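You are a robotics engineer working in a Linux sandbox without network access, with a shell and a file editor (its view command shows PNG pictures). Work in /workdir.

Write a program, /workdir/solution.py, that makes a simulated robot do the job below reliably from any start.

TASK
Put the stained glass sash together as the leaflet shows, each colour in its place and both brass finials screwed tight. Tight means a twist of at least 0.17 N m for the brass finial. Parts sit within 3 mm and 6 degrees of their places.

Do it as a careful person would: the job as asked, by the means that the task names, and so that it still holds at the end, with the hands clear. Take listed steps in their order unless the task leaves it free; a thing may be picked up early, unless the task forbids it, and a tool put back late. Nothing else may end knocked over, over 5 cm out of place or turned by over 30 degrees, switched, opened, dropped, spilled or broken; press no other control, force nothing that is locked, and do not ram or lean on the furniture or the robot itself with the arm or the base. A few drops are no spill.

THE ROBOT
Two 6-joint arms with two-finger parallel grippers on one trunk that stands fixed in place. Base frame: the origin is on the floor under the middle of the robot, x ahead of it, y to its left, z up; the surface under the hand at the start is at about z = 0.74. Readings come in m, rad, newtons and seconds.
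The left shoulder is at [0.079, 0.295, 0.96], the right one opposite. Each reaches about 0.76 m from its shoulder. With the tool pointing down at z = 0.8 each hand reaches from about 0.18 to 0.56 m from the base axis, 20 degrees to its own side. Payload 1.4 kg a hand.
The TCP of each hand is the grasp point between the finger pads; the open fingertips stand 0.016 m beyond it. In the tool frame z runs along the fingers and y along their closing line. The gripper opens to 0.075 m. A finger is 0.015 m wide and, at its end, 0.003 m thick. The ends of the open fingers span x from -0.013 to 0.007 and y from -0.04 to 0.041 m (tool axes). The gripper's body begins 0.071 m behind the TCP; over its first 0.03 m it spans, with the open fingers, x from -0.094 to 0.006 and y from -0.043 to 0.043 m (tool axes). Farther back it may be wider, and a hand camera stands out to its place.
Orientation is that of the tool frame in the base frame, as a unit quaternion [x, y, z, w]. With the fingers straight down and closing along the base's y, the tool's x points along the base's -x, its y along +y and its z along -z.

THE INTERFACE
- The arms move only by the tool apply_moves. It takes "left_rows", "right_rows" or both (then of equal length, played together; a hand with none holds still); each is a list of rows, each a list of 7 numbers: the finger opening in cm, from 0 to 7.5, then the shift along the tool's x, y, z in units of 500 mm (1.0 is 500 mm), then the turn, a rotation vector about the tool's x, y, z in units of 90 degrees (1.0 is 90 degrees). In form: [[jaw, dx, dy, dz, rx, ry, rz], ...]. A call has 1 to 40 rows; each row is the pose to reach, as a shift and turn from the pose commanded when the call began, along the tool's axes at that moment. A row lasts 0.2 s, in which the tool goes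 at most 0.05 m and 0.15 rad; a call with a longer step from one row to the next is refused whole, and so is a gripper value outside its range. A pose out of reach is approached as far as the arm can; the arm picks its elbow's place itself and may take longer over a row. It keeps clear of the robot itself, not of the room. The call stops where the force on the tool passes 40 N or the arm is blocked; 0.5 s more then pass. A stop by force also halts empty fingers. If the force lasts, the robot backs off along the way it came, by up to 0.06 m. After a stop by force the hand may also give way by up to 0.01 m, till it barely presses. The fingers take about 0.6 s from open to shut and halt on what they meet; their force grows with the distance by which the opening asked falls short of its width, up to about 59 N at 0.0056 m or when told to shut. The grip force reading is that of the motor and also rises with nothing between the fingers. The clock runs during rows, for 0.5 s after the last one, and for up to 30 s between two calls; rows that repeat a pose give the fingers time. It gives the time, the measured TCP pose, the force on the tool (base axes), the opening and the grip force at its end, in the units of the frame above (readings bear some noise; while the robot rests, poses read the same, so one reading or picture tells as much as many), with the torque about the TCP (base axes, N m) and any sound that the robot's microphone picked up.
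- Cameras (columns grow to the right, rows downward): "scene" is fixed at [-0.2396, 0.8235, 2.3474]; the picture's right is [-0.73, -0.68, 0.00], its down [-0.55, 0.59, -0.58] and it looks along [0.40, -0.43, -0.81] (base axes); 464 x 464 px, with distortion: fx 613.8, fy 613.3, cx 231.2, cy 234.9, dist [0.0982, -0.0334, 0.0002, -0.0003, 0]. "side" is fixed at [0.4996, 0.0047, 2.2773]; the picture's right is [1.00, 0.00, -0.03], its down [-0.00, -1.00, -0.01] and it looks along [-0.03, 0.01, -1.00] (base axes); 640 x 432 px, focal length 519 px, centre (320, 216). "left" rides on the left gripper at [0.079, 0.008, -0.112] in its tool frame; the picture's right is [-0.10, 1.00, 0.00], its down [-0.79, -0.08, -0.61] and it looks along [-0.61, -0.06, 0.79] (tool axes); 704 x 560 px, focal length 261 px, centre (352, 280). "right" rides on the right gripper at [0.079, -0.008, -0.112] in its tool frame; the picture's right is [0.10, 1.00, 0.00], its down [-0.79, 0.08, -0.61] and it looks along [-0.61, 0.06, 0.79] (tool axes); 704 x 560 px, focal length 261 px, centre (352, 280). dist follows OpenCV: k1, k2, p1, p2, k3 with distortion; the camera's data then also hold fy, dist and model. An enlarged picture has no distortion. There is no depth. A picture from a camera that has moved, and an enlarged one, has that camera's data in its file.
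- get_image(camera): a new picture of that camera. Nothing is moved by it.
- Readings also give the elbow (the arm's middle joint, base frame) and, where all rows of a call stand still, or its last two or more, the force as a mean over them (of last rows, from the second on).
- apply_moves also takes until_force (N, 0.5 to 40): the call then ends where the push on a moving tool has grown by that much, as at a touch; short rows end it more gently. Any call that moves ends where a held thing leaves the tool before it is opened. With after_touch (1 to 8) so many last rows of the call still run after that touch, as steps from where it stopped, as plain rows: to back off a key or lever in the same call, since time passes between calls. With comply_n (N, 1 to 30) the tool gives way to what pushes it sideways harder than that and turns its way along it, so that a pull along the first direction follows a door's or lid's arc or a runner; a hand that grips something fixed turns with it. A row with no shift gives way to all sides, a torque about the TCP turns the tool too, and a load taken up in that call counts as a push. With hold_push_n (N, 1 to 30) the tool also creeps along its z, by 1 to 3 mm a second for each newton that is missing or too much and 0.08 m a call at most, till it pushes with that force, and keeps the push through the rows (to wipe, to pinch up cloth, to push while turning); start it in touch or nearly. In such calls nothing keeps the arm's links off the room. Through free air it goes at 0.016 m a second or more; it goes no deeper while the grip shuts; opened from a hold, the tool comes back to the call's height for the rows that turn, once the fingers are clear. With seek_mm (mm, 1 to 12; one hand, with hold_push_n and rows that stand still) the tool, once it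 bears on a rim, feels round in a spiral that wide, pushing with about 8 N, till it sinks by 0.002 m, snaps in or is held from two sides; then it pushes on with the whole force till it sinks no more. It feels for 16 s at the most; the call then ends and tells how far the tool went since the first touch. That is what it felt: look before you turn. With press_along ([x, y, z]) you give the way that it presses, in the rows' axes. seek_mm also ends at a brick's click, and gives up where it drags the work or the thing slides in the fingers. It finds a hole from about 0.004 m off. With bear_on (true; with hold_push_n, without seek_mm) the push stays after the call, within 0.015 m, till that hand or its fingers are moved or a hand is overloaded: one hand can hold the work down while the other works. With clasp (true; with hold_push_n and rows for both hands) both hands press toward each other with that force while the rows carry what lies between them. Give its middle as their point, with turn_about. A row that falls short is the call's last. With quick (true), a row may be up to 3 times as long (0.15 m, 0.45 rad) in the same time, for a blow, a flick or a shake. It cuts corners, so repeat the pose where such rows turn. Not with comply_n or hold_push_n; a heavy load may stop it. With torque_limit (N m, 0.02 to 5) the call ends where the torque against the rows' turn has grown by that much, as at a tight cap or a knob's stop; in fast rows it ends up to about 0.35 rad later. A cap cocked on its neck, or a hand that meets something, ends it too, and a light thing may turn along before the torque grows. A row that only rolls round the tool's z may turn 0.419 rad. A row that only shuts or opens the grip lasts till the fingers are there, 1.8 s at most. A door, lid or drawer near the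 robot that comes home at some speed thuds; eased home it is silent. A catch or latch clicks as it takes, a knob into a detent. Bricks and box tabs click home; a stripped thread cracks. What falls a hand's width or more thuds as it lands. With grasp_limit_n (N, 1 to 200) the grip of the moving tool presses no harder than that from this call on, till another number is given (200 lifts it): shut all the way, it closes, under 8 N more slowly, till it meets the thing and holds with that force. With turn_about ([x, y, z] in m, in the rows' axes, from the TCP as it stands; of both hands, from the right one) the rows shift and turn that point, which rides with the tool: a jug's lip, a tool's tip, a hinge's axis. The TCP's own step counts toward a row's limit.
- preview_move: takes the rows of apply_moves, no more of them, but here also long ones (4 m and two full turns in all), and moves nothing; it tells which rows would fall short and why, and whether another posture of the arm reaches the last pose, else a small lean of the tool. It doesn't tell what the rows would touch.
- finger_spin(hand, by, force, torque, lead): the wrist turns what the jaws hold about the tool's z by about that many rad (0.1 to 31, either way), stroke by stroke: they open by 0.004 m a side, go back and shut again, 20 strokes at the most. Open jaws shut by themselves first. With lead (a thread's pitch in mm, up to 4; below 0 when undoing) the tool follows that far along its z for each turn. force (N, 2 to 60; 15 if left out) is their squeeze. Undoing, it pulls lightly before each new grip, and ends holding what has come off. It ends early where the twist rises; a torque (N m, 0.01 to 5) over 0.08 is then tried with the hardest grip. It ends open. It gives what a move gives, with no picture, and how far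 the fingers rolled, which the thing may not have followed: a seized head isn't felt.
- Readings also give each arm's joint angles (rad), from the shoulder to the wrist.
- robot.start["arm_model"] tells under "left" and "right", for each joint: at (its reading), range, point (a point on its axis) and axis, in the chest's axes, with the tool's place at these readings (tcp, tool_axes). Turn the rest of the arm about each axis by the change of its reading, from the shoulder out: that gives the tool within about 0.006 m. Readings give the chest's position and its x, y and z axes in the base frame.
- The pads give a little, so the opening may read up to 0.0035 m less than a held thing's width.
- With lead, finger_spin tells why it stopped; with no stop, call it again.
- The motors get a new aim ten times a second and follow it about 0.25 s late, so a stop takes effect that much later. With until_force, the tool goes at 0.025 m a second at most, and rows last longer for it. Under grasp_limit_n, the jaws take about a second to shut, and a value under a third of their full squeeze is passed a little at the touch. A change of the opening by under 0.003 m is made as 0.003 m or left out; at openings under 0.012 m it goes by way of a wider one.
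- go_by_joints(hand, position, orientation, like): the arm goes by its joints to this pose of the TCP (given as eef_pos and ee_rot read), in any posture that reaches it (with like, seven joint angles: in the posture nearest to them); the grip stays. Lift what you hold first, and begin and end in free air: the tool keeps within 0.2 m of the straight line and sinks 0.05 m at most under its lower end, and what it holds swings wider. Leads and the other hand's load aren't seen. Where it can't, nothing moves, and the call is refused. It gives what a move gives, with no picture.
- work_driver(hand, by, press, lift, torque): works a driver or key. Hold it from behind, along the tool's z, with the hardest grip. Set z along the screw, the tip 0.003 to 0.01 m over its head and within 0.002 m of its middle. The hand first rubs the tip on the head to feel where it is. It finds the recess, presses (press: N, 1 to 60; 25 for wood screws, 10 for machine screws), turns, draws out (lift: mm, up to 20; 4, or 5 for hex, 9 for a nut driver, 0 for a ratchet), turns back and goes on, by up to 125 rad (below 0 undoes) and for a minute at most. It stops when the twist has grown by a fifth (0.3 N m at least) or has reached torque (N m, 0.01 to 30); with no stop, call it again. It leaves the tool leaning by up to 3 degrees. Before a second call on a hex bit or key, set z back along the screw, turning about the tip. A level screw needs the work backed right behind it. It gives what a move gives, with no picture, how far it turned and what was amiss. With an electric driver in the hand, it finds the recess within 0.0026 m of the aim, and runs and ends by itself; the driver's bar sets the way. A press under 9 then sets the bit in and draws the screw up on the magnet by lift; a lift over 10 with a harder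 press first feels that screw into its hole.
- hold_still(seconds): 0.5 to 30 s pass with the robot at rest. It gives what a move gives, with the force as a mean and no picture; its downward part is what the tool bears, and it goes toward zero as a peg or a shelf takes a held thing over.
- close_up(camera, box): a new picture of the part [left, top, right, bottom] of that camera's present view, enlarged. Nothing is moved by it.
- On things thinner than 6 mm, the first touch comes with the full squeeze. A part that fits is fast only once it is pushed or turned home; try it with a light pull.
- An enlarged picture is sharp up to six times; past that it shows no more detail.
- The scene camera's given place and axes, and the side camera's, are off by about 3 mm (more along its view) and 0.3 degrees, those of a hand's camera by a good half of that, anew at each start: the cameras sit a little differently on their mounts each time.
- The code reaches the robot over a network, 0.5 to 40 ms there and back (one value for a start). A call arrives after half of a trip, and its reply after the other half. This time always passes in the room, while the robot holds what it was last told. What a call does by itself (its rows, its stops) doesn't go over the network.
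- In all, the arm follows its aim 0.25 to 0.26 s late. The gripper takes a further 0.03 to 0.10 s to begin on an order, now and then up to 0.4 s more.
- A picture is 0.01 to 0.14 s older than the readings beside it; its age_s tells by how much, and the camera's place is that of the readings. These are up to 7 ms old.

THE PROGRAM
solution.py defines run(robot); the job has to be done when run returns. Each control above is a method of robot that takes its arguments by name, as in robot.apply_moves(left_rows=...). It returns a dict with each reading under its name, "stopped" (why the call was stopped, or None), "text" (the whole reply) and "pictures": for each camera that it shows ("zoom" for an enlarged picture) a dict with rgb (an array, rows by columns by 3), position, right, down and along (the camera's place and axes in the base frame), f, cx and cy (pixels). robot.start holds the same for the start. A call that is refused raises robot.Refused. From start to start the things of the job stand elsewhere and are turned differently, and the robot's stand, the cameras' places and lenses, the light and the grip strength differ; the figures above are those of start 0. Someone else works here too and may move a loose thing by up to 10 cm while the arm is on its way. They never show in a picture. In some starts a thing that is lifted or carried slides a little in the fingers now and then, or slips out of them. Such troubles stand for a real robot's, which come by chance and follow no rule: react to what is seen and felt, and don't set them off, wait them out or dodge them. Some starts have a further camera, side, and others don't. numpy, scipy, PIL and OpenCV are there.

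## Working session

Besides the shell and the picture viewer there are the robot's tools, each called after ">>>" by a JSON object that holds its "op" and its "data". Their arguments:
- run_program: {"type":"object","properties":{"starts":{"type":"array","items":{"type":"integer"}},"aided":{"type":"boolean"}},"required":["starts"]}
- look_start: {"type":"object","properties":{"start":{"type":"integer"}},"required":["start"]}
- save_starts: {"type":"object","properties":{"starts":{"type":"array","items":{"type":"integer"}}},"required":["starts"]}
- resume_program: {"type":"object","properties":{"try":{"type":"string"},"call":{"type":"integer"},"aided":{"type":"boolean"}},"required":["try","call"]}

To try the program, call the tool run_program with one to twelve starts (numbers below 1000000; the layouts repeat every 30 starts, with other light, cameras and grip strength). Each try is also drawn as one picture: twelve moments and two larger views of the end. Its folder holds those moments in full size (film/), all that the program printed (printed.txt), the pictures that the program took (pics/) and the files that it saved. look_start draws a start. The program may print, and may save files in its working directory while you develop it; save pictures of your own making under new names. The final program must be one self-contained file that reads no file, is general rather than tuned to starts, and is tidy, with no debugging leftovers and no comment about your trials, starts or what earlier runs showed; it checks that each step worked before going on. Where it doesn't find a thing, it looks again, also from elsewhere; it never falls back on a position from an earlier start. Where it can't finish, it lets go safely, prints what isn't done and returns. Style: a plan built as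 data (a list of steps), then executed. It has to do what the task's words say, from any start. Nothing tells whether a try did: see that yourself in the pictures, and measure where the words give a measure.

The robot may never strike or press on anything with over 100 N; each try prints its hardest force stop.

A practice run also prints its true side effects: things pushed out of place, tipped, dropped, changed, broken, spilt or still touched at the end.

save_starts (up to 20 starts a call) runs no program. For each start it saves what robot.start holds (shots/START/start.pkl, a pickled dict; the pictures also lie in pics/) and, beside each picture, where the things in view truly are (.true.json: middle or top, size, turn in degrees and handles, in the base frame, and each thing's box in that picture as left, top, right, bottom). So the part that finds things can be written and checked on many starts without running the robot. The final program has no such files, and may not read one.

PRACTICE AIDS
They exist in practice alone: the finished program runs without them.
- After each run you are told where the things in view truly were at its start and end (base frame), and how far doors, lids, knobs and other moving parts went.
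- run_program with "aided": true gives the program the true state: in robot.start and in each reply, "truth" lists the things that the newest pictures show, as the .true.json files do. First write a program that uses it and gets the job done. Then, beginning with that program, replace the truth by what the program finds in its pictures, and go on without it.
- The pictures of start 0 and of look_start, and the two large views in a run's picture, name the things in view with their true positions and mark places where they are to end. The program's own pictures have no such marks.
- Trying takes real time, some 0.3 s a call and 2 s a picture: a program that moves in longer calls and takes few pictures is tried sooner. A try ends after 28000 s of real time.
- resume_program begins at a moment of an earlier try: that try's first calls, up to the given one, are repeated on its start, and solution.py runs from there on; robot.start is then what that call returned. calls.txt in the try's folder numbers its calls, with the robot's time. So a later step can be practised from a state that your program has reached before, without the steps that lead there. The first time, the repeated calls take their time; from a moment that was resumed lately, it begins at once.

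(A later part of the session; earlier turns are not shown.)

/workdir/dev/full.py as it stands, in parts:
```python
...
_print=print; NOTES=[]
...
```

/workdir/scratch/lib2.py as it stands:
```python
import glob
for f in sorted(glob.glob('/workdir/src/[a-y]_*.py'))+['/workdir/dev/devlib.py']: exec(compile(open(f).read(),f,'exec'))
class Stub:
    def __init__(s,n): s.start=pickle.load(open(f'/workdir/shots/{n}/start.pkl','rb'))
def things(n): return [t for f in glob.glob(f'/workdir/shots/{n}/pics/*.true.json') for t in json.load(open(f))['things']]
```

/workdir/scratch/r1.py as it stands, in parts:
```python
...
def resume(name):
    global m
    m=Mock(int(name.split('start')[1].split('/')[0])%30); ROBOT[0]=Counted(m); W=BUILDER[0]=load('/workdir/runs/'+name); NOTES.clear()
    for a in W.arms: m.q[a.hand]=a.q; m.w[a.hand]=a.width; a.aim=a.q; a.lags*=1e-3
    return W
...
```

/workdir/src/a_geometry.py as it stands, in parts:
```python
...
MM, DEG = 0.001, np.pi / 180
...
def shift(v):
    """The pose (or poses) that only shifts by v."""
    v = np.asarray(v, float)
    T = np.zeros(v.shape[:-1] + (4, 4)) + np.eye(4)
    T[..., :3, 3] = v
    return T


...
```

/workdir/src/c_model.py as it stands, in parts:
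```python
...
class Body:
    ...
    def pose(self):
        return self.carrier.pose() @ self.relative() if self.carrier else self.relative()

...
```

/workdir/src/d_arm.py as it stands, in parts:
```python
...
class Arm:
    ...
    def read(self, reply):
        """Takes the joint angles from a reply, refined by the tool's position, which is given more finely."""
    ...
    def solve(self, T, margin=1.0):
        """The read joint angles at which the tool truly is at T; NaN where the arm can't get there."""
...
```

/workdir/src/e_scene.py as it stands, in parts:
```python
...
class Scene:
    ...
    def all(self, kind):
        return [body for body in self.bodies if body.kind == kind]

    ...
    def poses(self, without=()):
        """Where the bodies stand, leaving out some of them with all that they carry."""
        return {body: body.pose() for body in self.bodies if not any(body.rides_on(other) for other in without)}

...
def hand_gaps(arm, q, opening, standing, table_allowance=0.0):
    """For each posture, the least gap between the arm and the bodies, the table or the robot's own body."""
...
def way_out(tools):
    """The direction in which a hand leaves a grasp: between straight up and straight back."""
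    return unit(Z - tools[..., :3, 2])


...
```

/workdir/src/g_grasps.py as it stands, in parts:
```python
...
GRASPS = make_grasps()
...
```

```bash
cd /workdir; cat src/d_arm.py src/h_hands.py
```

```text
# ---------------------------------------------------------------------------------------------------------------------
# An arm. Its true pose differs from the readings by the joints' offsets, sag and play, by a twist of the whole that the joints
# take up, and by a twist of the tool; the filter learns them all. Its joints trail their aim by their friction, which each
# move allows for.

FRICTION = np.array([3.5, 11, 8, 6.5, 7.5, 7]) / 1000
MOST_LAG = np.array([16, 30, 22, 20, 18, 17]) / 1000
SMALLEST_STEP = np.array([0.4, 4, 3, 3, 4, 4]) / 1000
PLAY = np.array([2.9, 0, 0, 0, 0.9, 0.8]) / 1000
SAG = np.array([0, 0.6, 0.9, 10, 22, 10]) / 1000
USUAL_ERRORS = np.r_[[0, 0.008, 0, 0, 0, 0], SAG, PLAY, [0, 0, 0.8 * MM, 0, -1 * DEG, 0], np.zeros(6)]
ARM_DOUBT = np.r_[[0.01, 0.008, 0.01, 0.04, 0.03, 0.04], SAG * [0, 0.5, 0.6, 0.2, 0.2, 0.4], PLAY * 0.3, doubt(1, [0.15, 0.45, 0.1]), doubt(2.5, 0.3)]
DRIFT_DOUBT = doubt(1.2, 0.3)
ERROR_PACE = 0.012
JOINT_MARGIN = np.array([0.05, 0.05, 0.25, 0.03, 0.3, 0.05])
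STIFFNESS = np.array([80, 80, 80, 40, 12, 12])
OPEN = 0.075


class Stopped(Trouble):
    """A move ended before its time."""


def strides(hand, path):
    """The length of each step of a path of joint angles, with a turn of 3 rad counting as a metre."""
    tools = chain(hand, path)[:, 6]
    steps = inverse(tools[:-1]) @ tools[1:]
    turns = np.maximum(Rotation.from_matrix(steps[:, :3, :3]).magnitude(), np.abs(np.diff(path, axis=0)).max(axis=1))
    return np.maximum(np.linalg.norm(steps[:, :3, 3], axis=1), turns / 3) + 1e-9


def error_twists(hand, q, slack, masses):
    """The twist that each of an arm's errors gives its tool."""
    links = chain(hand, q)
    joints = joint_twists(hand, links)
    return np.hstack([joints, joints * gravity_load(hand, links, masses), -joints * slack, np.eye(6), adjoint(links[6])])


def error_coupling(hand):
    """Pointing down in the middle of its range, a hand is where it reads: the arm as a whole is shifted by what its errors add there."""
    middle = np.array([0.4, 0.3 * SIDE[hand], 0.9])
    shifts = (adjoint(shift(-middle)) @ error_twists(hand, joints_for(hand, shift(middle) @ turn(Y, np.pi)), 0, ARM_MASSES))[:3]
    coupling, others = np.eye(len(ARM_DOUBT)), np.r_[:18, 21:24]
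    coupling[18:21, others] = -shifts[:, others]
    return coupling


class Arm:
    def __init__(self, robot, filter_, hand):
        self.robot, self.filter, self.hand, self.other, self.remembered, self.burden = robot, filter_, hand, None, {}, []
        self.places, self.drift, self.coupling = filter_.extend(ARM_DOUBT), filter_.extend(DRIFT_DOUBT), error_coupling(hand)
        self.q, self.slack = np.delete(robot.start[hand + "_joint angles"], 2), np.zeros(6)
        self.read(robot.start)
        self.aim, self.jaw, self.lags, self.astray = self.q, OPEN, np.array([-FRICTION, FRICTION]), True
        self.camera = Camera(filter_, hand, self, robot.start["pictures"][hand], doubt(1.3, 0.2))

    def __str__(self):
        return self.hand + " hand"

    def read(self, reply):
        """Takes the joint angles from a reply, refined by the tool's position, which is given more finely."""
        q = np.delete(reply[self.hand + "_joint angles"], 2)
        links = chain(self.hand, q)
        J = (adjoint(shift(-links[6, :3, 3])) @ joint_twists(self.hand, links))[:3]
        q += J.T @ np.linalg.solve(J @ J.T + 0.02 * np.eye(3), reply[self.hand + "_eef_pos"] - links[6, :3, 3])
        keep = np.exp(-np.linalg.norm(q - self.q) / 0.4)
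        self.filter.fade(self.drift, keep, (1 - keep ** 2) * np.diag(DRIFT_DOUBT ** 2))
        self.slack = np.clip(self.slack + (q - self.q) / np.maximum(PLAY, 1e-6), -1, 1)
        self.q, self.width, self.reply = q, reply[self.hand + "_grip_width"], reply

    def call(self, control, **arguments):
        """Calls a control of the robot and reads both arms, as the idle one creeps, too."""
        try:
            reply = getattr(self.robot, control)(**arguments)
        except self.robot.Refused as refusal:
            raise Trouble(f"a move of the {self} was refused: {refusal}") from refusal
        self.read(reply)
        self.other.read(reply)
        return reply

    def errors(self):
        """The joints' offsets, sag and play, and the twists of the whole arm and of the tool."""
        *errors, tool = np.split(self.coupling @ (USUAL_ERRORS + self.filter.mean[self.places]), 5)
        return *errors, tool + self.filter.mean[self.drift]

    def deflection(self, q):
        """What has to be added to read joint angles. It grows steeply as the elbow gets straight."""
        (offset, sag, play, whole, _), links = self.errors(), chain(self.hand, q)
        taken_up = np.linalg.solve(joint_twists(self.hand, links), np.broadcast_to(whole, q.shape)[..., None])[..., 0]
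        return offset + sag * gravity_load(self.hand, links, ARM_MASSES + self.burden) - play * self.slack + taken_up

    def links(self, q):
        links = chain(self.hand, q + self.deflection(q))
        links[..., 6, :, :] = links[..., 6, :, :] @ as_pose(self.errors()[-1])
        return links

    def present(self):
        """The true poses of the links as the arm stands."""
        key = self.q.tobytes() + self.filter.mean[self.places.start:self.drift.stop].tobytes()
        if key not in self.remembered:
            self.remembered = {key: self.links(self.q)}
        return self.remembered[key]

    def pose(self):
        return self.present()[6]

    def jacobian(self):
        """It is taken at the read angles, so that a second look from the same place seems to tell nothing new."""
        J, twists = np.zeros((6, len(self.filter.mean))), error_twists(self.hand, self.q, self.slack, ARM_MASSES + self.burden)
        J[:, self.places], J[:, self.drift] = twists @ self.coupling, twists[:, -6:]
        return J

    def mistrust(self):
        """Allows that the arm's errors are somewhat other than learnt so far."""
        self.filter.fade(self.places, 1, np.diag(np.square(0.25 * ARM_DOUBT)))
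        self.filter.fade(self.drift, 1, np.diag(np.square(3 * DRIFT_DOUBT)))

    def solve(self, T, margin=1.0):
        """The read joint angles at which the tool truly is at T; NaN where the arm can't get there."""
        (offset, _, _, whole, tool), wanted = self.errors(), T.reshape(-1, 4, 4)
        q, aims, rest = np.full((len(wanted), 6), np.nan), wanted, np.arange(len(wanted))
        for _ in range(5):
            guess = joints_for(self.hand, inverse(as_pose(whole)) @ aims @ inverse(as_pose(tool))) - offset
            near = np.all((guess > JOINT_LOW - 0.03) & (guess < JOINT_HIGH + 0.03), axis=1)
            rest, guess, reached = rest[near], guess[near], self.links(guess[near])[:, 6]
            done = np.linalg.norm((reached - wanted[rest]) * [0.1, 0.1, 0.1, 1], axis=(1, 2)) < 0.3 * MM
            q[rest[done]] = guess[done]
            rest, aims = rest[~done], (wanted[rest] @ inverse(reached) @ aims[near])[~done]
            if not len(rest):
                break
        inside = np.all((q > JOINT_LOW + margin * JOINT_MARGIN) & (q < JOINT_HIGH - margin * JOINT_MARGIN), axis=1)
        return np.where(inside[:, None], q, np.nan).reshape(T.shape[:-2] + (6,))

    def balls(self, q=None, which=COARSE):
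        """The balls that make up the arm as it stands, or in another posture."""
        hand, links = hand_balls(self.width)[which], self.present() if q is None else self.links(q)
        return np.vstack([np.column_stack([apply(links[6], hand[:, :3]), hand[:, 3]]), np.column_stack(arm_balls(links))])

    def send(self, aims, **options):
        """Moves the aim through these joint angles, a row for each."""
        starts = np.vstack([self.aim, aims[:-1]])
        counts = np.ceil(strides(self.hand, np.vstack([self.aim, aims])) / (0.14 if options.get("quick") else 0.047)).astype(int)
        aims = np.vstack([np.linspace(start, aim, count + 1)[1:] for start, aim, count in zip(starts, aims, counts)])
        for part in np.array_split(aims, (len(aims) + 39) // 40):
            steps = inverse(chain(self.hand, self.aim)[6]) @ chain(self.hand, part)[:, 6]
            rows = [[100 * self.jaw, *(as_twist(step) / np.repeat([0.5, np.pi / 2], 3)).tolist()] for step in steps]
            self.call("apply_moves", **{self.hand + "_rows": rows}, **options)
            self.aim = part[-1]
            if self.reply["stopped"] or "out of reach" in self.reply["text"]:
                self.aim, self.astray = self.q, True
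                raise Stopped(f"the {self} was stopped: {self.reply['stopped'] or 'out of reach'}")

    def resume(self):
        """After a stop the aim isn't known exactly; a move by the joints, in free air, sets it anew."""
        T = chain(self.hand, self.q)[6]
        aim = self.q
        with contextlib.suppress(Trouble):
            self.call("go_by_joints", hand=self.hand, position=T[:3, 3].tolist(), like=np.insert(self.q, 2, 0).tolist(),
                      orientation=Rotation.from_matrix(T[:3, :3]).as_quat().tolist())
            self.aim, self.astray = aim, False

    def follow(self, path, pace, learn=True, **options):
        """Goes along a path of joint angles from where the arm is, by about pace a row at the most. It goes slower where
        the deflection changes much, as that follows only slowly."""
        path = np.vstack([self.q, path])
        changes = np.abs(np.diff(self.deflection(path), axis=0)).max(axis=1)
        effort = np.r_[0, np.cumsum(np.maximum(strides(self.hand, path) / pace, changes / ERROR_PACE))]
        count = int(np.ceil(effort[-1])) + 2 * (effort[-1] > 2)
        speeds = np.minimum(1, np.minimum(np.arange(count) + 1, count - np.arange(count)) / 2.5)
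        stations = np.column_stack([np.interp(np.cumsum(speeds) / speeds.sum() * effort[-1], effort, joint) for joint in path.T])
        droop = gravity_load(self.hand, chain(self.hand, stations), self.burden) / STIFFNESS
        start, lag, aims = self.q, self.aim - self.q + droop[0], stations - droop
        for aim, step in zip(aims, np.diff(stations, axis=0, prepend=[start])):
            lag = np.clip(lag + 8 * step, *self.lags)
            aim += lag
        self.send(np.clip(aims, JOINT_LOW + 0.005, JOINT_HIGH - 0.005), **options)
        if learn:
            way = stations[-1] - stations[max(0, count - 4)] if count > 3 else stations[-1] - start
            asked = np.array([way < -SMALLEST_STEP, way > SMALLEST_STEP])
            lags = self.lags + asked * 0.4 * np.clip(self.aim - self.q + droop[-1] - self.lags, -FRICTION, FRICTION)
            lags = np.clip(lags, -MOST_LAG, MOST_LAG)
            self.lags = lags.mean(axis=0) + np.outer([-1, 1], np.maximum((lags[1] - lags[0]) / 2, 0.5 * FRICTION))

    def trace(self, tools, pace, learn=True, **options):
        """Goes through poses of the tool."""
        path = self.solve(tools, margin=0.2)
        if np.isnan(path[-1]).any():
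            raise Trouble(f"the {self} can't reach that far")
        self.follow(path[~np.isnan(path).any(axis=1)], pace, learn, **options)

    def glide(self, T, pace=0.012, learn=True):
        """Goes in a straight line."""
        self.trace(between(self.pose(), T, 12), pace, learn)

    def steer(self, T, point=(0, 0, 0), yaw_weight=0.04, pace=0.004, learn=True):
        """Takes a short step to T. Joints that would have too little to do stay; the others keep the point over its place."""
        here, there = apply(self.pose(), [point])[0], apply(T, [point])[0]
        weights = np.array([1, 1, 0.15, 0.04, 0.04, yaw_weight])
        error = weights * np.r_[there - here, as_twist(T @ inverse(self.pose()))[3:]]
        twists = np.array([as_twist(moved) / 1e-4 for moved in self.links(self.q + 1e-4 * np.eye(6))[:, 6] @ inverse(self.pose())])
        J = weights[:, None] * (adjoint(shift(-here)) @ twists.T)
        free = np.ones(6, bool)
        for _ in range(3):
            step = np.linalg.solve((J * free).T @ (J * free) + 1e-5 * np.eye(6), (J * free).T @ error)
            free &= (np.abs(step) > SMALLEST_STEP) & (self.q + step > JOINT_LOW + FRICTION) & (self.q + step < JOINT_HIGH - FRICTION)
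        if free.any():
            self.follow([self.q + free * (step + PLAY * (np.sign(step) - self.slack))], pace, learn)

    def press(self, force, point):
        """Pushes with a force at a point of the tool, for a moment, and lets the tool go where it is pushed."""
        at = apply(self.pose(), [point])[0]
        torques = (adjoint(shift(-at)) @ joint_twists(self.hand, self.present()))[:3].T @ force
        rest = self.q - gravity_load(self.hand, self.present(), self.burden) / STIFFNESS + self.lags.mean(axis=0)
        self.send(rest + np.outer([0.5, 1, 1], torques / STIFFNESS))

    def miss(self, T, point=(0, 0, 0)):
        """The way that a point of the tool still has to go."""
        return apply(T, [point])[0] - apply(self.pose(), [point])[0]

    def grip(self, opening, force=200):
        self.jaw = min(opening, OPEN)
        self.send(self.aim[None], grasp_limit_n=force)


# ---------------------------------------------------------------------------------------------------------------------
# Looking and moving about.

REST = np.array([-0.6, -0.1, 1.3, 1.45, np.pi / 2, 0])
TRAVEL_PACE = 0.042


class Lost(Trouble):
    def __init__(self, body):
        super().__init__(f"the {body} isn't where it was")
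        self.body = body


def corners(*bodies):
    return np.vstack([apply(body.pose(), body.shape.box) for body in bodies])


def in_sight(scene, view, points):
    """Whether most of these points lie in a view, with nothing known before them."""
    rays = points - view.camera.pose()[:3, 3]
    return np.mean(view.shows(*view.project(points)) & (scene.cast(view.camera, rays)[0] > 0.9)) > 0.75


def share_in_sight(eye, points, balls, standing):
    """The share of the points that neither the balls nor, from some way off, the standing bodies hide from the eye."""
    rays = points - eye - 0.05 * unit(points - eye)
    hits = [body.shape.rough.hits(apply(inverse(T), [eye])[0], rays @ T[:3, :3]) for body, T in standing.items()]
    return np.mean(np.min([ball_hits(eye, points - eye, balls), *hits], axis=0) > 1)


def unsettle(body, mm):
    """Allows that a body has shifted by about so many mm: between the fingers, with its holder, or on the table."""
    if isinstance(body.carrier, Arm):
        body.loosen(doubt([mm, 0.1 * mm, mm], [0.2 * mm, 1.2 * mm, 0.2 * mm]), inverse(body.relative()))
    elif body.carrier:
        body.loosen(doubt([0.3, 0.2, 0.1], 0.2) * max(1, mm))
        unsettle(body.carrier, mm)
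    else:
        body.jog(mm, min(mm * 0.05 / body.shape.radius, 30))


def other_poses(body):
    """How else a body may be where it was, each way with its doubt: slid down in the fingers, stuck higher up in its holder,
    or, if it is a lying finial, resting another way."""
    local, radius, centre = body.relative(), body.shape.radius, shift(body.shape.centre)
    if isinstance(body.carrier, Arm):
        down = unit(body.carrier.pose()[2, :3] * [-1, 0, -1])
        return [(shift(slip * down) @ local, doubt(0.3, 0.3)) for slip in np.arange(6 * MM, min(0.045, 0.6 * radius), 6 * MM)]
    if body.carrier:
        slants = centre @ turn(Y, np.array([0, -20, 20][:3 if body.kind == "cross bar" else 1]) * DEG) @ inverse(centre)
        return [(shift(rise * Z) @ local @ slant, doubt([0.7, 0.3, 4], [0.7, 0.3 / radius, 0.5]))
                for rise in np.arange(8, 41, 8) * MM for slant in slants]
    if body.kind == "finial" and local[2, 2] < 0.5:
        flat = local @ inverse(rest_of("finial", local))
        return [(T, doubt(0, 0)) for rest in RESTS["finial"][:2] for T in flat @ turn(Z, [0, np.pi]) @ rest if not np.allclose(T, local, atol=0.05)]
    return []


def bore_evidence(scene, view, finial):
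    """End on, a finial's outline is the same either way round. Where its base should show: from -1 to 1, whether the bore does."""
    T, eye = finial.pose(), view.camera.pose()[:3, 3]
    rings = apply(T, lathe([(r, 0) for r in (2.5, 3.5, 5, 7)], sides=24) * MM)
    if unit(T[:3, 3] - eye) @ T[:3, 2] < 0.5 or not in_sight(scene, view, rings):
        return 0.0
    bore, chamfer, base, beyond = np.log(at_points(view, view.rgb[..., 0], rings, 0) + 15.0).reshape(4, -1)
    step = np.median(np.maximum(np.abs(bore - base), np.abs(chamfer - base)))
    return np.clip(step / (np.median(np.abs(beyond - base)) + 0.03) / 2 - 2, -1, 1)


class Hands:
    def __init__(self, robot):
        self.robot, self.scene = robot, Scene(robot)
        self.arms = self.scene.arms

    def picture(self, camera, points=None, border=0.02):
        """A view from a camera, enlarged to the points and a border round them."""
        whole = camera.whole
        corner, size = np.zeros(2), whole.size
        if points is not None:
            pixels, depths = whole.project(points)
            reach = border * whole.f / max(depths.min(), 0.05)
            low, high = np.clip([pixels.min(axis=0) - reach, pixels.max(axis=0) + reach], 0, whole.size)
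            size = whole.size * np.clip(np.max((high - low) / whole.size), 1 / 6, 1)
            corner = np.clip((low + high - size) / 2, 0, whole.size - size)
        if size[0] > 0.8 * whole.size[0] and camera.carrier:
            reply, name = self.robot.get_image(camera=camera.kind), camera.kind
        else:
            reply, name = self.robot.close_up(camera=camera.kind, box=np.r_[corner, corner + size].astype(int).tolist()), "zoom"
        return View(reply["pictures"][name], camera)

    def locate(self, bodies, arms, spots=None, leeway=0.7, needed=1.0, hidden=False):
        """Looks at bodies, or at spots of them, and corrects the model. They are expected to have shifted by a leeway (mm);
        failing that, farther, or the cameras aren't quite where they seem, or the first body has taken another pose.
        That one has to be seen, unless it may be hidden; the others may always lie out of sight."""
        scene, first = self.scene, bodies[0]
        views = [self.picture(arm.camera, spot) for arm in arms for spot in spots or [corners(*bodies)]]
        before, tried, ambiguous = scene.save(), [], first.kind == "finial" and not first.carrier
        for mm, astray, other in [(leeway, [], ()), (4, [], ()), (leeway, arms, ()), (11, [], ()), *[(4, [], way) for way in other_poses(first)]]:
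            if other:
                first.put(first.carrier, *other)
            for body in bodies:
                unsettle(body, mm)
            for arm in astray:
                arm.mistrust()
            supports = fit(scene, views, scene.bodies)
            shares = [certainty(supports, body) if body in supports or body is first and (tried or not hidden) else 2.1 for body in bodies]
            merit = np.mean(shares) + 2 * np.mean(list(supports.values()) or [0]) - 0.1 * min(len(tried), 3) - 0.2 * bool(astray)
            if ambiguous:
                evidence = sum(bore_evidence(scene, view, first) for view in views)
                merit, shares[0] = merit + 1.5 * evidence, shares[0] * (evidence > -0.7)
            tried.append((merit - 9 * (min(shares) < needed), shares, scene.save()))
            scene.restore(before)
            if min(shares) > 2 and np.median(list(supports.values()) or [1]) > SEEN_WELL and not ambiguous:
                break
        _, shares, after = max(tried, key=lambda result: result[0])
        if min(shares) < needed:
            raise Lost(bodies[np.argmin(shares)])
        scene.restore(after)

    def travel(self, arm, goal, alone=False):
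        """Goes to a posture through free air; the other arm makes way if it has to."""
        other = arm.other
        if np.isnan(goal).any():
            raise Trouble(f"the {arm} can't reach that far")
        if np.abs(goal - arm.q).max() < 0.02:
            return
        if arm.astray:
            arm.resume()
        way = np.linspace(arm.q, goal, 8)[1:]
        if not alone and arm_gaps(arm, way, other.balls()).min() < ARMS_APART + 0.045 and not self.scene.held(other):
            try:
                self.travel(other, REST, alone=True)
            except NoWay:
                self.travel(arm, REST, alone=True)
                self.travel(other, REST, alone=True)
        arm.follow(find_path(self.scene, arm, goal), TRAVEL_PACE)

    def withdraw(self, arm, way):
        """Backs an open hand off in a straight line till nothing is between its fingers."""
        tools = shift(np.arange(0.02, 0.15, 0.01)[:, None] * way) @ arm.pose()
        q = arm.solve(tools, margin=0.4)
        reached = ~np.isnan(q).any(axis=1)
        if reached.any():
            clear = hand_gaps(arm, q[reached], 0, self.scene.poses()) > 0.015
            arm.glide(tools[reached][clear.argmax() if clear.any() else -1])

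    def watch(self, arm, points, busy=(), along=None, distances=(0.25, 0.3, 0.35, 0.42)):
        """Brings a hand's camera to where it sees the points, best along a line, clear of the other arm's busy postures."""
        scene, other, target = self.scene, arm.other, points.mean(axis=0)
        heading, dip, distance, roll, aside = grid(np.arange(0, 360, 15) * DEG, np.array([15, 30, 45, 60, 80]) * DEG, distances,
                                                   (-0.9, -0.45, 0, 0.45, 0.9), (0, 15 * DEG)).T
        eyes = shift(target) @ turn(Z, heading) @ turn(Y, np.pi / 2 + dip) @ shift(-distance[:, None] * Z)
        q = arm.solve(eyes @ turn(Z, roll) @ turn(Y, aside) @ shift(-arm.camera.local[:3, 3]), margin=1.5)
        q = np.vstack([q[~np.isnan(q).any(axis=1)], arm.q])
        cameras = arm.links(q)[:, 6] @ arm.camera.local
        sights = apply(inverse(cameras), [target])[:, 0]
        costs = 3 * np.linalg.norm(sights, axis=1) + 0.15 * np.linalg.norm(q - arm.q, axis=1) + 0.2 * np.any(q != arm.q, axis=1)
        costs[(unit(sights) @ unit(np.array([0, -0.45, 1])) < 0.93) | (sights[:, 2] < 0.8 * min(distances) - 0.03)] = np.inf
        if along is not None:
            costs += 2 * (1 - (unit(target - cameras[:, :3, 3]) @ along) ** 2)
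        hiding, standing, barred = other.balls(), scene.poses(), 0
        balls = np.vstack([hiding, *[other.balls(posture) for posture in busy if not np.isnan(posture).any()]])
        screens = {body: T for body, T in standing.items() if np.linalg.norm(body.centre() - target) > body.shape.radius}
        for k in np.argsort(costs)[:np.isfinite(costs).sum()]:
            if (arm_gaps(arm, q[k][None], balls)[0] > ARMS_APART + 0.005 and share_in_sight(cameras[k, :3, 3], points, hiding, screens) > 0.7
                    and hand_gaps(arm, q[k][None], arm.width, standing)[0] > 0.02):
                with contextlib.suppress(NoWay):
                    self.travel(arm, q[k], alone=True)
                    return [arm]
                barred += 1
                if barred > 2:
                    break
        return []
```

```bash
cd /workdir; cat src/c_model.py; cat scratch/r1.py scratch/st.py scratch/lib3.py dev/full.py dev/drop.py
```

```text
# ---------------------------------------------------------------------------------------------------------------------
# The model: bodies whose poses hang on each other, and the filter that holds the corrections to these poses.

class Filter:
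    def __init__(self):
        self.mean, self.covariance = np.zeros(0), np.zeros((0, 0))

    def extend(self, sigma):
        """Adds unknowns with these standard deviations and gives their places."""
        size, more = len(self.mean), len(sigma)
        self.mean, self.covariance = np.pad(self.mean, (0, more)), np.pad(self.covariance, (0, more))
        self.fade(slice(size, size + more), 0, np.diag(np.square(sigma)))
        return slice(size, size + more)

    def fade(self, places, keep, noise):
        """Keeps that share of some unknowns, and adds noise to them."""
        self.mean[places] *= keep
        self.covariance[places] *= keep
        self.covariance[:, places] *= keep
        self.covariance[places, places] += noise


def doubt(shifts, turns):
    """The standard deviations of a twist, from mm and degrees."""
    return np.r_[np.broadcast_to(shifts, 3) * MM, np.broadcast_to(turns, 3) * DEG]


class Body:
    """A part or a camera. Its pose is held relative to what carries it: the table (None), another body or a hand."""

    def __init__(self, filter_, kind, carrier, local, sigma):
        self.filter, self.kind, self.carrier, self.local, self.places = filter_, kind, carrier, local, filter_.extend(sigma)

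    def __str__(self):
        return self.kind

    @property
    def shape(self):
        return SHAPES[self.kind]

    def relative(self):
        return self.local @ as_pose(self.filter.mean[self.places])

    def pose(self):
        return self.carrier.pose() @ self.relative() if self.carrier else self.relative()

    def centre(self):
        return apply(self.pose(), [self.shape.centre])[0]

    def jacobian(self):
        """The twist of the body for a change of each unknown."""
        J = self.carrier.jacobian() if self.carrier else np.zeros((6, len(self.filter.mean)))
        J[:, self.places] += adjoint(self.carrier.pose() @ self.local if self.carrier else self.local)
        return J

    def put(self, carrier, local, sigma=np.zeros(6)):
        """Starts afresh from a new pose."""
        self.carrier, self.local = carrier, local
        self.filter.fade(self.places, 0, np.diag(np.square(sigma)))

    def loosen(self, sigma, pivot=None):
        """Allows that the body has moved, by a twist about its centre or about a pose given in its axes."""
        spread = adjoint(as_pose(self.filter.mean[self.places]) @ (shift(self.shape.centre) if pivot is None else pivot)) * sigma
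        self.filter.fade(self.places, 1, spread @ spread.T)

    def jog(self, slide, yaw):
        """Allows that the body has slid and turned on the table, by about so many mm and degrees."""
        self.loosen(doubt([slide, slide, 0.02], [0.01, 0.01, yaw]), inverse(self.pose()) @ shift(self.centre()))

    def rides_on(self, other):
        return self is other or isinstance(self.carrier, Body) and self.carrier.rides_on(other)


# ---------------------------------------------------------------------------------------------------------------------
# Seeing: the edges of the bodies are looked for near where the model has them, from coarse to fine.

SEEN_WELL, SEEN_AT_ALL, FINEST = 0.24, 0.15, 0.8


class View:
    def __init__(self, picture, camera):
        self.camera, self.f, self.rgb = camera, picture["f"], np.ascontiguousarray(picture["rgb"])
        self.middle, self.size = np.array([picture["cx"], picture["cy"]]) - 0.5, np.array(self.rgb.shape[1::-1])

    def project(self, points):
        """Pixels and depths of points of the room."""
        local = apply(inverse(self.camera.pose()), points)
        return local[..., :2] / np.maximum(local[..., 2:], 1e-3) * self.f + self.middle, local[..., 2]

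    def shows(self, pixels, depths):
        return (depths > 0.03) & np.all((pixels > 4) & (pixels < self.size - 5), axis=-1)

    def rays(self, pixels):
        return np.column_stack([(pixels - self.middle) / self.f, np.ones(len(pixels))]) @ self.camera.pose()[:3, :3].T


class Camera(Body):
    def __init__(self, filter_, name, arm, picture, sigma):
        T = pose(picture["position"], Rotation.from_matrix(np.column_stack([picture[k] for k in ("right", "down", "along")])))
        super().__init__(filter_, name, arm, inverse(chain(name, arm.q)[6]) @ T if arm else T, sigma)
        self.whole, self.table_colour = View(picture, self), None


def ball_hits(origin, rays, balls):
    """Where each ray first meets one of the balls, as a multiple of the ray."""
    centres, length = balls[:, :3] - origin, np.linalg.norm(rays, axis=1, keepdims=True)
    ahead = rays @ centres.T / length
    inside = balls[:, 3] ** 2 - np.sum(centres ** 2, axis=1) + ahead ** 2
    return np.where((inside > 0) & (ahead > 0), ahead - np.sqrt(np.abs(inside)), np.inf).min(axis=1) / length[:, 0]


class Outline:
    """The edges of one body that one view should show, and the changes of colour found across them."""

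    def __init__(self, view, body, scene, plain):
        self.view, self.body = view, body
        shape, T, C = body.shape, body.pose(), view.camera.pose()
        points = apply(T, shape.points)
        pixels, depths = view.project(points)
        sight = shape.points - apply(inverse(T), [C[:3, 3]])
        front1, front2 = (np.sum(normals * sight, axis=1) < 0 for normals in (shape.normals1, shape.normals2))
        chosen = np.flatnonzero(view.shows(pixels, depths) & np.where(shape.rounded, front1 != front2, front1 | front2))
        if len(chosen):
            pitch = shape.spacing * view.f / np.median(depths[chosen])
            chosen = chosen[::max(1, int(4 / pitch), len(chosen) // 900)]
        rays = points[chosen] - C[:3, 3]
        chosen = chosen[scene.cast(view.camera, rays)[0] > 1 - 0.7 * MM / np.linalg.norm(rays, axis=1)]
        tangents = view.project(points[chosen] + 0.1 * MM * shape.tangents[chosen] @ T[:3, :3].T)[0] - pixels[chosen]
        usable = np.linalg.norm(tangents, axis=1) * depths[chosen] / view.f > 0.03 * MM
        normals = unit(tangents) @ [[0, 1], [-1, 0]]
        before, after = (scene.cast(view.camera, view.rays(pixels[chosen] + s * normals))[1] for s in (-2, 2))
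        change = COLOURS[after] - COLOURS[before]
        change -= change.mean(axis=1, keepdims=True)
        signed = (np.linalg.norm(change, axis=1) > 35) & (before != UNKNOWN) & (after != UNKNOWN) & (shape.materials[chosen] < STEEL)
        hole = (shape.materials[chosen] == HOLE) & (shape.material == WOOD)
        inward = view.project(points[chosen] + 0.1 * MM * shape.normals2[chosen] @ T[:3, :3].T)[0] - pixels[chosen]
        change[hole] = np.sign(np.sum(inward * normals, axis=1))[hole, None] * (COLOURS[HOLE] - COLOURS[WOOD])
        signed |= hole
        usable &= signed | plain
        chosen, self.normals, self.change, self.signed = (a[usable] for a in (chosen, normals, unit(change), signed))
        self.pixels, self.scale = pixels[chosen], view.f / depths[chosen]
        self.edges = np.unique(shape.edge_numbers[chosen], return_inverse=True)[1]
        slope = -np.sum(self.normals * (self.pixels - view.middle), axis=1) / view.f
        push = np.column_stack([self.normals, slope]) * self.scale[:, None] @ C[:3, :3].T @ T[:3, :3]
        self.rows = np.hstack([push, np.cross(shape.points[chosen], push)])
        self.jacobian = adjoint(inverse(T)) @ (body.jacobian() - view.camera.jacobian())

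    def spread(self):
        """By how many pixels the edges may lie off."""
        covariance = self.jacobian @ self.body.filter.covariance @ self.jacobian.T
        return np.sqrt(np.percentile(np.sum(self.rows @ covariance * self.rows, axis=1), 80))

    def probe(self, sigma):
        """Finds the three strongest changes of colour across each edge point."""
        steps = np.arange(-int(2 * sigma) - 4, int(2 * sigma) + 5)
        profile = 0.0
        for aside in (-2, 0, 2):
            at = (self.pixels + aside * self.normals @ [[0, 1], [-1, 0]])[:, None] + steps[:, None] * self.normals[:, None]
            profile += cv2.remap(self.view.rgb, at.astype(np.float32), None, cv2.INTER_LINEAR, None, cv2.BORDER_REPLICATE) / 3
        slope = profile[:, 2:] - profile[:, :-2]
        score = np.where(self.signed[:, None], np.einsum("nsc,nc->ns", slope, self.change), np.linalg.norm(slope, axis=2) / 2)
        a, b, c = score[:, :-2], score[:, 1:-1], score[:, 2:]
        offsets = steps[2:-2] + np.clip((a - c) / np.minimum(a - 2 * b + c, -1e-6) / 2, -0.5, 0.5)
        strengths = np.where((b > a) & (b >= c) & (b > 3), b * b / (b * b + 144), 0)
        best = np.argsort(-strengths, axis=1)[:, :3]
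        self.offsets, self.strengths = np.take_along_axis(offsets, best, 1), np.take_along_axis(strengths, best, 1)
        self.sigma = sigma

    def evidence(self, twist):
        """What the edges near a twist of the body say of it, as information matrix and vector; each edge may be biased."""
        likely = self.strengths * np.exp(-((self.offsets - (self.rows @ twist)[:, None]) / self.sigma) ** 2 / 2)
        total = likely.sum(axis=1)
        offsets, self.weights = np.sum(likely * self.offsets, axis=1) / (total + 1e-9), total / (total + 0.3)
        weights = self.weights / self.sigma ** 2 / 2
        table = np.column_stack([self.rows, offsets])
        sums = np.stack([np.bincount(self.edges, weights * column) for column in table.T], axis=1)
        bias = (self.body.shape.doubt * self.scale.mean()) ** 2 + (0.3 * self.sigma) ** 2
        joint = table.T * weights @ table - sums.T / (np.bincount(self.edges, weights) + 1 / bias) @ sums
        return joint[:6, :6], joint[:6, 6]

    def coverage(self):
        """How well the edges that were found, and all of them, fix each direction; those between colours count the most."""
        ways = unit(self.rows[:, :3])
        weighted = ways.T * np.where(self.signed, 1, 0.2)
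        return np.array([weighted * self.weights @ ways, weighted @ ways])


def support(body, outlines):
    """The share of a body's edges that were found, in the direction for which it is least. In the frame, only its height is open."""
    found, expected = sum(outline.coverage() for outline in outlines if outline.body is body)
    floor = (0.01 * np.trace(expected) + 2) * np.eye(3)
    shares = np.array([expected + floor, found + floor * np.trace(found) / np.trace(expected)])
    return np.linalg.eigvals(np.linalg.solve(*shares[:, 2:, 2:] if str(body.carrier) == "frame" else shares)).real.min()


def certainty(supports, body):
    """From 1 on, a body counts as seen. Brass mirrors what is near it, and so shows fewer edges; of the frame, no more than
    a stud may show beside the head rail."""
    share = max(supports.get(body, 0), 0, *[supports[rail] for rail in supports if rail.kind == "head rail" and rail.carrier is body])
    return share / (SEEN_WELL if body.kind != "finial" else SEEN_AT_ALL if body.carrier else 0.8 * SEEN_WELL)


def fit(scene, views, bodies, within=np.inf):
    """Corrects the model by the edges of these bodies in these views; tells for each body in sight how well it fits."""
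    state, prior = scene.filter, scene.filter.mean.copy()
    sigmas = {}
    for view, body in itertools.product(views, [body for body in bodies if body.kind != "leaflet"]):
        outline = Outline(view, body, scene, True)
        if len(outline.rows) >= 12:
            sigmas[view, body] = np.clip(min(1.3 * outline.spread(), within * outline.scale.mean()), 2 * FINEST, 30)
    supports = {}
    while sigmas:
        outlines = [Outline(view, body, scene, sigma < 4) for (view, body), sigma in sigmas.items()]
        outlines = [outline for outline in outlines if len(outline.rows) >= 8]
        for outline in outlines:
            outline.probe(sigmas[outline.view, outline.body])
        last = max(sigmas.values()) <= FINEST
        twists = [np.zeros(6)] * len(outlines)
        start = state.mean.copy()
        for round_ in range(6):
            found = [outline.evidence(twist) for outline, twist in zip(outlines, twists)]
            if last and round_ == 4:
                supports = {body: support(body, outlines) for body in {outline.body for outline in outlines}}
                found = [pair for pair, outline in zip(found, outlines) if supports[outline.body] > SEEN_AT_ALL]
                outlines = [outline for outline in outlines if supports[outline.body] > SEEN_AT_ALL]
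            if not outlines:
                state.mean, gain = prior.copy(), None
                break
            H = np.vstack([outline.jacobian for outline in outlines])
            A, b = block_diag(*[matrix for matrix, _ in found]), np.concatenate([vector for _, vector in found])
            HP = H @ state.covariance
            gain = np.linalg.solve(np.eye(len(b)) + HP @ H.T @ A, HP).T
            state.mean = prior + gain @ (b - A @ H @ (prior - start))
            twists = (H @ (state.mean - start)).reshape(-1, 6)
        if last:
            if gain is not None:
                covariance = state.covariance - gain @ A @ HP
                state.covariance = (covariance + covariance.T) / 2
            break
        sigmas = {pair: max(FINEST, 0.5 * sigma) for pair, sigma in sigmas.items()}
    return supports
# r1.py run/state_pkl [ntasks] : replay in the mock from a logged state
exec(open('/workdir/scratch/lib2.py').read()); os.makedirs('/tmp/mock',exist_ok=True); os.chdir('/tmp/mock')
for f in ['/workdir/dev/mock.py','/workdir/dev/trace.py','/workdir/dev/full.py']: exec(compile(open(f).read(),f,'exec'))
def dump(*a): pass
STIFFNESS=STIFFNESS*1e3
@wrap(Worker,'take')
def _(old,s,way): m.width_of=lambda h: float(way.grasp.widths); old(s,way)
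@wrap(Worker,'screw')
def _(old,s,step,f): f.local=seat_of(step,-THREAD*MM); old(s,step,f)
@wrap(Worker,'twist')
def _(old,s,arm,*a): m.width_of=lambda h:.024; old(s,arm,*a); return True
def resume(name):
    global m
    m=Mock(int(name.split('start')[1].split('/')[0])%30); ROBOT[0]=Counted(m); W=BUILDER[0]=load('/workdir/runs/'+name); NOTES.clear()
    for a in W.arms: m.q[a.hand]=a.q; m.w[a.hand]=a.width; a.aim=a.q; a.lags*=1e-3
    return W
if __name__=='__main__' and len(sys.argv)>1 and sys.argv[1].endswith('pkl'):
    W=resume(sys.argv[1])
    for k in range(int(sys.argv[2]) if len(sys.argv)>2 else 1):
        if W.done<len(PLAN): log('TASK',W.done,PLAN[W.done].words); W.achieve(PLAN[W.done]); W.done+=1
# st.py mode seeds : planner stress test in the mock. mode: r (real layout seed%30) | s (synthetic), + d (drop small) p (drop pane) u (drop upright)
import sys; MODE,SEEDS=sys.argv[1],sys.argv[2:]; sys.argv=sys.argv[:1]
exec(open('/workdir/scratch/r1.py').read()); os.makedirs('/workdir/scratch/st',exist_ok=True)
CAL=np.load('/workdir/scratch/calib.npy'); LAY=[]
for n in range(30):
    sc=Scene(Stub(n)); from_truth(sc,things(n)); LAY.append(sc)
def flat(kind,T): return apply(T,SHAPES[kind].skin)[:,:2]
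def reach(T): return min(np.linalg.norm(T[:2,3]-arm_base(h)[:2]) for h in SIDE)
def survey(s):
    rg=np.random.default_rng(SEED); sc=s.scene; from_truth(sc,things(SEED%30))
    if 's' in MODE:
        loose=sorted([b for b in sc.bodies if not b.carrier],key=lambda b:['frame','rack','block','head rail','cross bar','finial'].index(b.kind))
        while True:
            placed=[]
            for b in loose:
                for _ in range(60):
                    c=[o for o in LAY[rg.integers(30)].all(b.kind) if b.kind!='rack' or o.pose()[1,3]*b.pose()[1,3]>0]; T=c[rg.integers(len(c))].pose()
                    small=b.kind in('cross bar','finial'); T=shift([*T[:2,3]+rg.normal(0,.02 if small else .008,2),0])@turn(Z,rg.uniform(-3.2,3.2) if small else rg.normal(0,.06))@shift([*-T[:2,3],0])@T
                    p=flat(b.kind,T)
                    if reach(T)<.69 and p[:,0].min()>.21 and all(cdist(p,o).min()>.018 and (b.kind=='frame' or np.linalg.norm(p.mean(0)-o.mean(0))>.05) for o in placed): placed.append(p); b.local=T; break
                else: break
            else: break
    for a,c in zip(s.arms,CAL[rg.integers(len(CAL),size=2),[0,1]]): sc.filter.mean[a.places]=c
    sc.table=ConvexHull(grid((.19,1.0),(-.68,.68))).equations
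    s.missing=[]; s.frame=s.planner.frame=sc.all('frame')[0]
    for a in s.arms: s.travel(a,REST)
    s.rg=rg; s.todrop=None
    if 'd' in MODE: s.todrop=(rg.choice(['finial','cross bar','head rail']),rg.integers(2))
    if 'p' in MODE: s.todrop=('pane',rg.integers(6))
    if 'u' in MODE: s.todrop=('upright',rg.integers(2))
PLAN[0]=PLAN[0]._replace(action=survey)
@wrap(Hands,'travel')
def _(old,s,arm,goal,**k):
    b=s.scene.held(arm); q0=arm.q; old(s,arm,goal,**k)
    if b and getattr(s,'todrop',None) and s.todrop[0] in b.kind:
        if s.todrop[1]: s.todrop=(s.todrop[0],s.todrop[1]-1); return
        s.todrop=None; rg=s.rg; rests=RESTS[b.kind]; st=s.scene.poses([b])
        for i in range(500):
            P=(arm.links(q0+rg.uniform(0,.8)*(arm.q-q0))[6]@b.relative())[:2,3]+rg.normal(0,.02+i*3e-4,2)
            T=at_rest(b.kind,shift([*P,0])@turn(Z,rg.uniform(-3.2,3.2))@rests[rg.integers(len(rests)) if rg.uniform()<.6 else 0])
            if gaps(apply(T,b.shape.skin)[None],0,st)[0]>.001 and flat(b.kind,T)[:,0].min()>.2: break
        b.put(None,T); b.jog(1,1); s.whereabouts.pop(b); arm.burden=[]; arm.grip(.03); log('DROPPED',b,xy(T),T[2,:3]); raise Trouble('dropped '+b.kind)
def dump(obj,name):
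    if name.startswith('fail'): Pk(open('/workdir/scratch/st/%s%d_fail%d.pkl'%(MODE,SEED,len(NOTES)),'wb')).dump(obj)
    elif obj.done==1: Pk(open('/workdir/scratch/st/%s%d_start.pkl'%(MODE,SEED),'wb')).dump(obj)
ATTEMPTS=4; _p=_print
for SEED in (s for a in SEEDS for s in (range(*map(int,a.split(':'))) if ':' in a else [int(a)])):
    LOG=open('/workdir/scratch/st/%s%d.log'%(MODE,SEED),'w'); m=Mock(SEED%30); NOTES.clear(); t=time.process_time(); _print=lambda *a,**k: k and _p(*a,**k); run(m)
    _p(MODE,SEED,'OK' if BUILDER[0].done==len(PLAN) else 'FAIL@%d'%BUILDER[0].done,m.calls,'%.0fs'%(time.process_time()-t),[n.split(':',1)[-1][:45] for n in NOTES[:3]],flush=True)
exec(open('/workdir/scratch/lib2.py').read()); os.makedirs('/tmp/mock',exist_ok=True); os.chdir('/tmp/mock')
exec(compile(open('/workdir/dev/trace.py').read(),'trace','exec'))
class Dummy: n=0;t=0
ROBOT[0]=Dummy()
RESUME=None; UPTO=99
_print=print; NOTES=[]
def print(*a,**k):
    if k: return _print(*a,**k)
    log('###',*a); e=sys.exc_info()[1]
    if e is not None:
        tb=traceback.extract_tb(e.__traceback__); log('    at',' > '.join(f.name for f in tb if f.name not in('_','<lambda>','achieve')))
        if not isinstance(e,Trouble): log(traceback.format_exc())
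        if not isinstance(e,(Trouble,)) or len(NOTES)>=14 or sum(n.split(':',1)[1]==str(e)[:60] for n in NOTES[-2:])==2-('no hand' in str(e)) and 'no hand' in NOTES[-1]+'no hand'*('no hand' not in str(e)): raise KeyboardInterrupt
        NOTES.append('%d:%s'%(ROBOT[0].n,str(e)[:60])); dump(BUILDER[0],'fail_%04d.pkl'%ROBOT[0].n)
BUILDER=[None]
def run(robot):
    ROBOT[0]=robot=Counted(robot)
    if RESUME: W=load(RESUME); robot.n=int(RESUME[-8:-4])
    else: W=Builder(robot); W.done=0
    BUILDER[0]=W
    try:
        while W.done<min(UPTO,len(PLAN)):
            dump(W,'state_%04d.pkl'%robot.n); log('TASK',W.done,PLAN[W.done].words)
            if not W.achieve(PLAN[W.done]): W.give_up(); break
            W.done+=1
        dump(W,'state_%04d.pkl'%robot.n)
    except (Exception,KeyboardInterrupt) as e: log(traceback.format_exc()); NOTES.append(repr(e.__context__ or e)[:80])
    log('END',W.done,STATS,'cpu',time.process_time()); _print('done',W.done,'of',len(PLAN),'troubles',len(NOTES),NOTES[-1:])
# test only: lets parts fall on their way, to practise the recovery
@wrap(Worker,'insert')
def _(old,s,fitting):
    if not hasattr(s,'todrop'):
        s.rg=np.random.default_rng(int(abs(s.robot.start['pictures']['left']['position'][0])*1e7)); k=s.rg.integers(3)
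        s.todrop=[STEPS[i] for i in [(s.rg.integers(2),8+s.rg.integers(3)),(2+s.rg.integers(3),5+s.rg.integers(3),12),(2+s.rg.integers(3),8+s.rg.integers(3))][k]]
    if fitting.step in s.todrop:
        s.todrop.remove(fitting.step); arm=fitting.arm; path=find_path(s.scene,arm,arm.solve(fitting.tool(fitting.entry+.022),margin=.5)); f=s.rg.uniform(.1,.75)
        arm.follow(path[:1+int(f*len(path))],TRAVEL_PACE); log('DROP',fitting.part,'share %.2f'%f,fitting.part.centre()*1000); arm.grip(arm.width+.02); raise Stopped('dropped '+fitting.part.kind)
    return old(s,fitting)
```

```bash
cd /workdir; ls runs/033_start135 | head -30; tail -25 runs/033_start135/log.txt | cut -c1-200; cat > scratch/q1.py <<'EOF'
import sys; sys.argv=sys.argv[:1]
exec(open('/workdir/scratch/r1.py').read())
W=resume('033_start135/fail_0424.pkl'); P=W.planner; sc=W.scene; st=sc.poses()
for b,T in st.items():
    if b.carrier is None: _print(b.kind, np.round(T[:3,3],3), round(np.degrees(np.arctan2(T[1,0],T[0,0]))))
bar=[b for b in sc.all('cross bar') if b.carrier is None]
bar=max(bar,key=lambda b:b.pose()[0,3]); T=bar.pose(); G=GRASPS['cross bar']
for arm in sc.arms:
    tools=T@G.poses
    for mg in (1,0.7,0.4,0.2,0):
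        q=arm.solve(tools,margin=mg); ok=~np.isnan(q).any(axis=1)&(tools[:,2,2]<-0.3)
        _print(arm,mg,ok.sum())
        if mg in (1,0) and ok.any():
            gp=hand_gaps(arm,q[ok],G.openings[ok],st,2*MM)
            out=way_out(tools[ok])
            q2=arm.solve(shift(np.array([0.02 * out, 0.045 * out, 0 * out + .008 * Z])) @ tools[ok],margin=mg)
            for k,qq,g,o in zip(np.flatnonzero(ok),q[ok],gp,np.isnan(q2).any(axis=2).T): _print('  ',k,np.round(qq,2),round(g*1000,1),o,G.widths[k],np.round(np.degrees(np.arccos(-tools[k,2,2]))))
EOF
OMP_NUM_THREADS=1 python scratch/q1.py 2>&1 | tail -70
```

```text
calls.txt
fail_0078.pkl
fail_0424.pkl
film
film.png
loc_0078.pkl
loc_0081.pkl
log.txt
o0078_0.jpg
o0081_0.jpg
o0081_1.jpg
p0086.jpg
pics
printed.txt
solution.py
state_0000.pkl
state_0041.pkl
state_0151.pkl
state_0191.pkl
state_0226.pkl
state_0269.pkl
state_0307.pkl
state_0348.pkl
state_0390.pkl
state_0424.pkl
v0003.jpg
v0023.jpg
v0031.jpg
v0033.jpg
v0035.jpg
[424 757s w1794] Traceback (most recent call last):
  File "solution.py", line 2405, in achieve
    task.action(self, *task.arguments)
    ~~~~~~~~~~~^^^^^^^^^^^^^^^^^^^^^^^
  File "solution.py", line 2302, in install
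    way = self.fetch(step)
  File "solution.py", line 2293, in fetch
    raise Trouble(f"no hand can bring a {step.kind} to its seat")
<run_path>.Trouble: no hand can bring a cross bar to its seat

During handling of the above exception, another exception occurred:

Traceback (most recent call last):
  File "solution.py", line 2584, in run
    if not W.achieve(PLAN[W.done]): W.give_up(); break
           ~~~~~~~~~^^^^^^^^^^^^^^
  File "solution.py", line 2409, in achieve
    print(f"Couldn't {task.words} yet: {trouble}.")
    ~~~~~^^^^^^^^^^^^^^^^^^^^^^^^^^^^^^^^^^^^^^^^^^
  File "solution.py", line 2573, in print
    if not isinstance(e,(Trouble,)) or len(NOTES)>=14 or sum(n.split(':',1)[1]==str(e)[:60] for n in NOTES[-2:])==2-('no hand' in str(e)) and 'no hand' in NOTES[-1]+'no hand'*('no hand' not in str(e))
                                                                                                                                                                                                        
KeyboardInterrupt

[424 757s w1794] END 9 {'go_by_joints': [2, 1.7199999999999998, 0], 'apply_moves': [288, 680.2499999999994, 1659], 'get_image': [18, 17.54, 0], 'close_up': [116, 123.66000000000001, 0]} cpu 341.659267
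frame [ 0.37 -0.08  0.74] 89
rack [0.5  0.22 0.74] 81
rack [ 0.52 -0.29  0.74] 68
head rail [0.36 0.38 0.74] -111
finial [0.39 0.25 0.75] 63
block [0.54 0.36 0.74] 59
cross bar [ 0.71 -0.06  0.74] 89
leaflet [ 0.72 -0.44  0.74] -84
finial [ 0.33 -0.55  0.75] 59
left hand 1 0
left hand 0.7 0
left hand 0.4 0
left hand 0.2 0
left hand 0 0
right hand 1 6
   473 [ 0.45  1.42  0.86 -0.26  2.02  0.2 ] -42.5 [False False False] 0.06570000000000001 68.0
   491 [ 0.45  1.41  0.86 -0.25  2.02  0.2 ] -39.5 [False False False] 0.06570000000000001 68.0
   499 [0.44 1.45 0.59 0.21 1.96 0.28] -5.7 [False False False] 0.06570000000000001 55.0
   500 [ 0.47  1.34  1.02 -0.34  2.03  0.2 ] -42.5 [False False False] 0.06570000000000001 68.0
   517 [0.44 1.44 0.61 0.21 1.96 0.28] -2.7 [False False False] 0.06570000000000001 55.0
   518 [ 0.47  1.33  1.03 -0.34  2.03  0.2 ] -39.5 [False False False] 0.06570000000000001 68.0
right hand 0.7 7
right hand 0.4 7
right hand 0.2 7
right hand 0 7
   473 [ 0.45  1.42  0.86 -0.26  2.02  0.2 ] -42.5 [False False False] 0.06570000000000001 68.0
   491 [ 0.45  1.41  0.86 -0.25  2.02  0.2 ] -39.5 [False False False] 0.06570000000000001 68.0
   499 [0.44 1.45 0.59 0.21 1.96 0.28] -5.7 [False False False] 0.06570000000000001 55.0
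   500 [ 0.47  1.34  1.02 -0.34  2.03  0.2 ] -42.5 [False False False] 0.06570000000000001 68.0
   516 [0.44 1.48 0.51 0.28 1.95 0.29] 0.1 [False False False] 0.06570000000000001 54.0
   517 [0.44 1.44 0.61 0.21 1.96 0.28] -2.7 [False False False] 0.06570000000000001 55.0
   518 [ 0.47  1.33  1.03 -0.34  2.03  0.2 ] -39.5 [False False False] 0.06570000000000001 68.0
```

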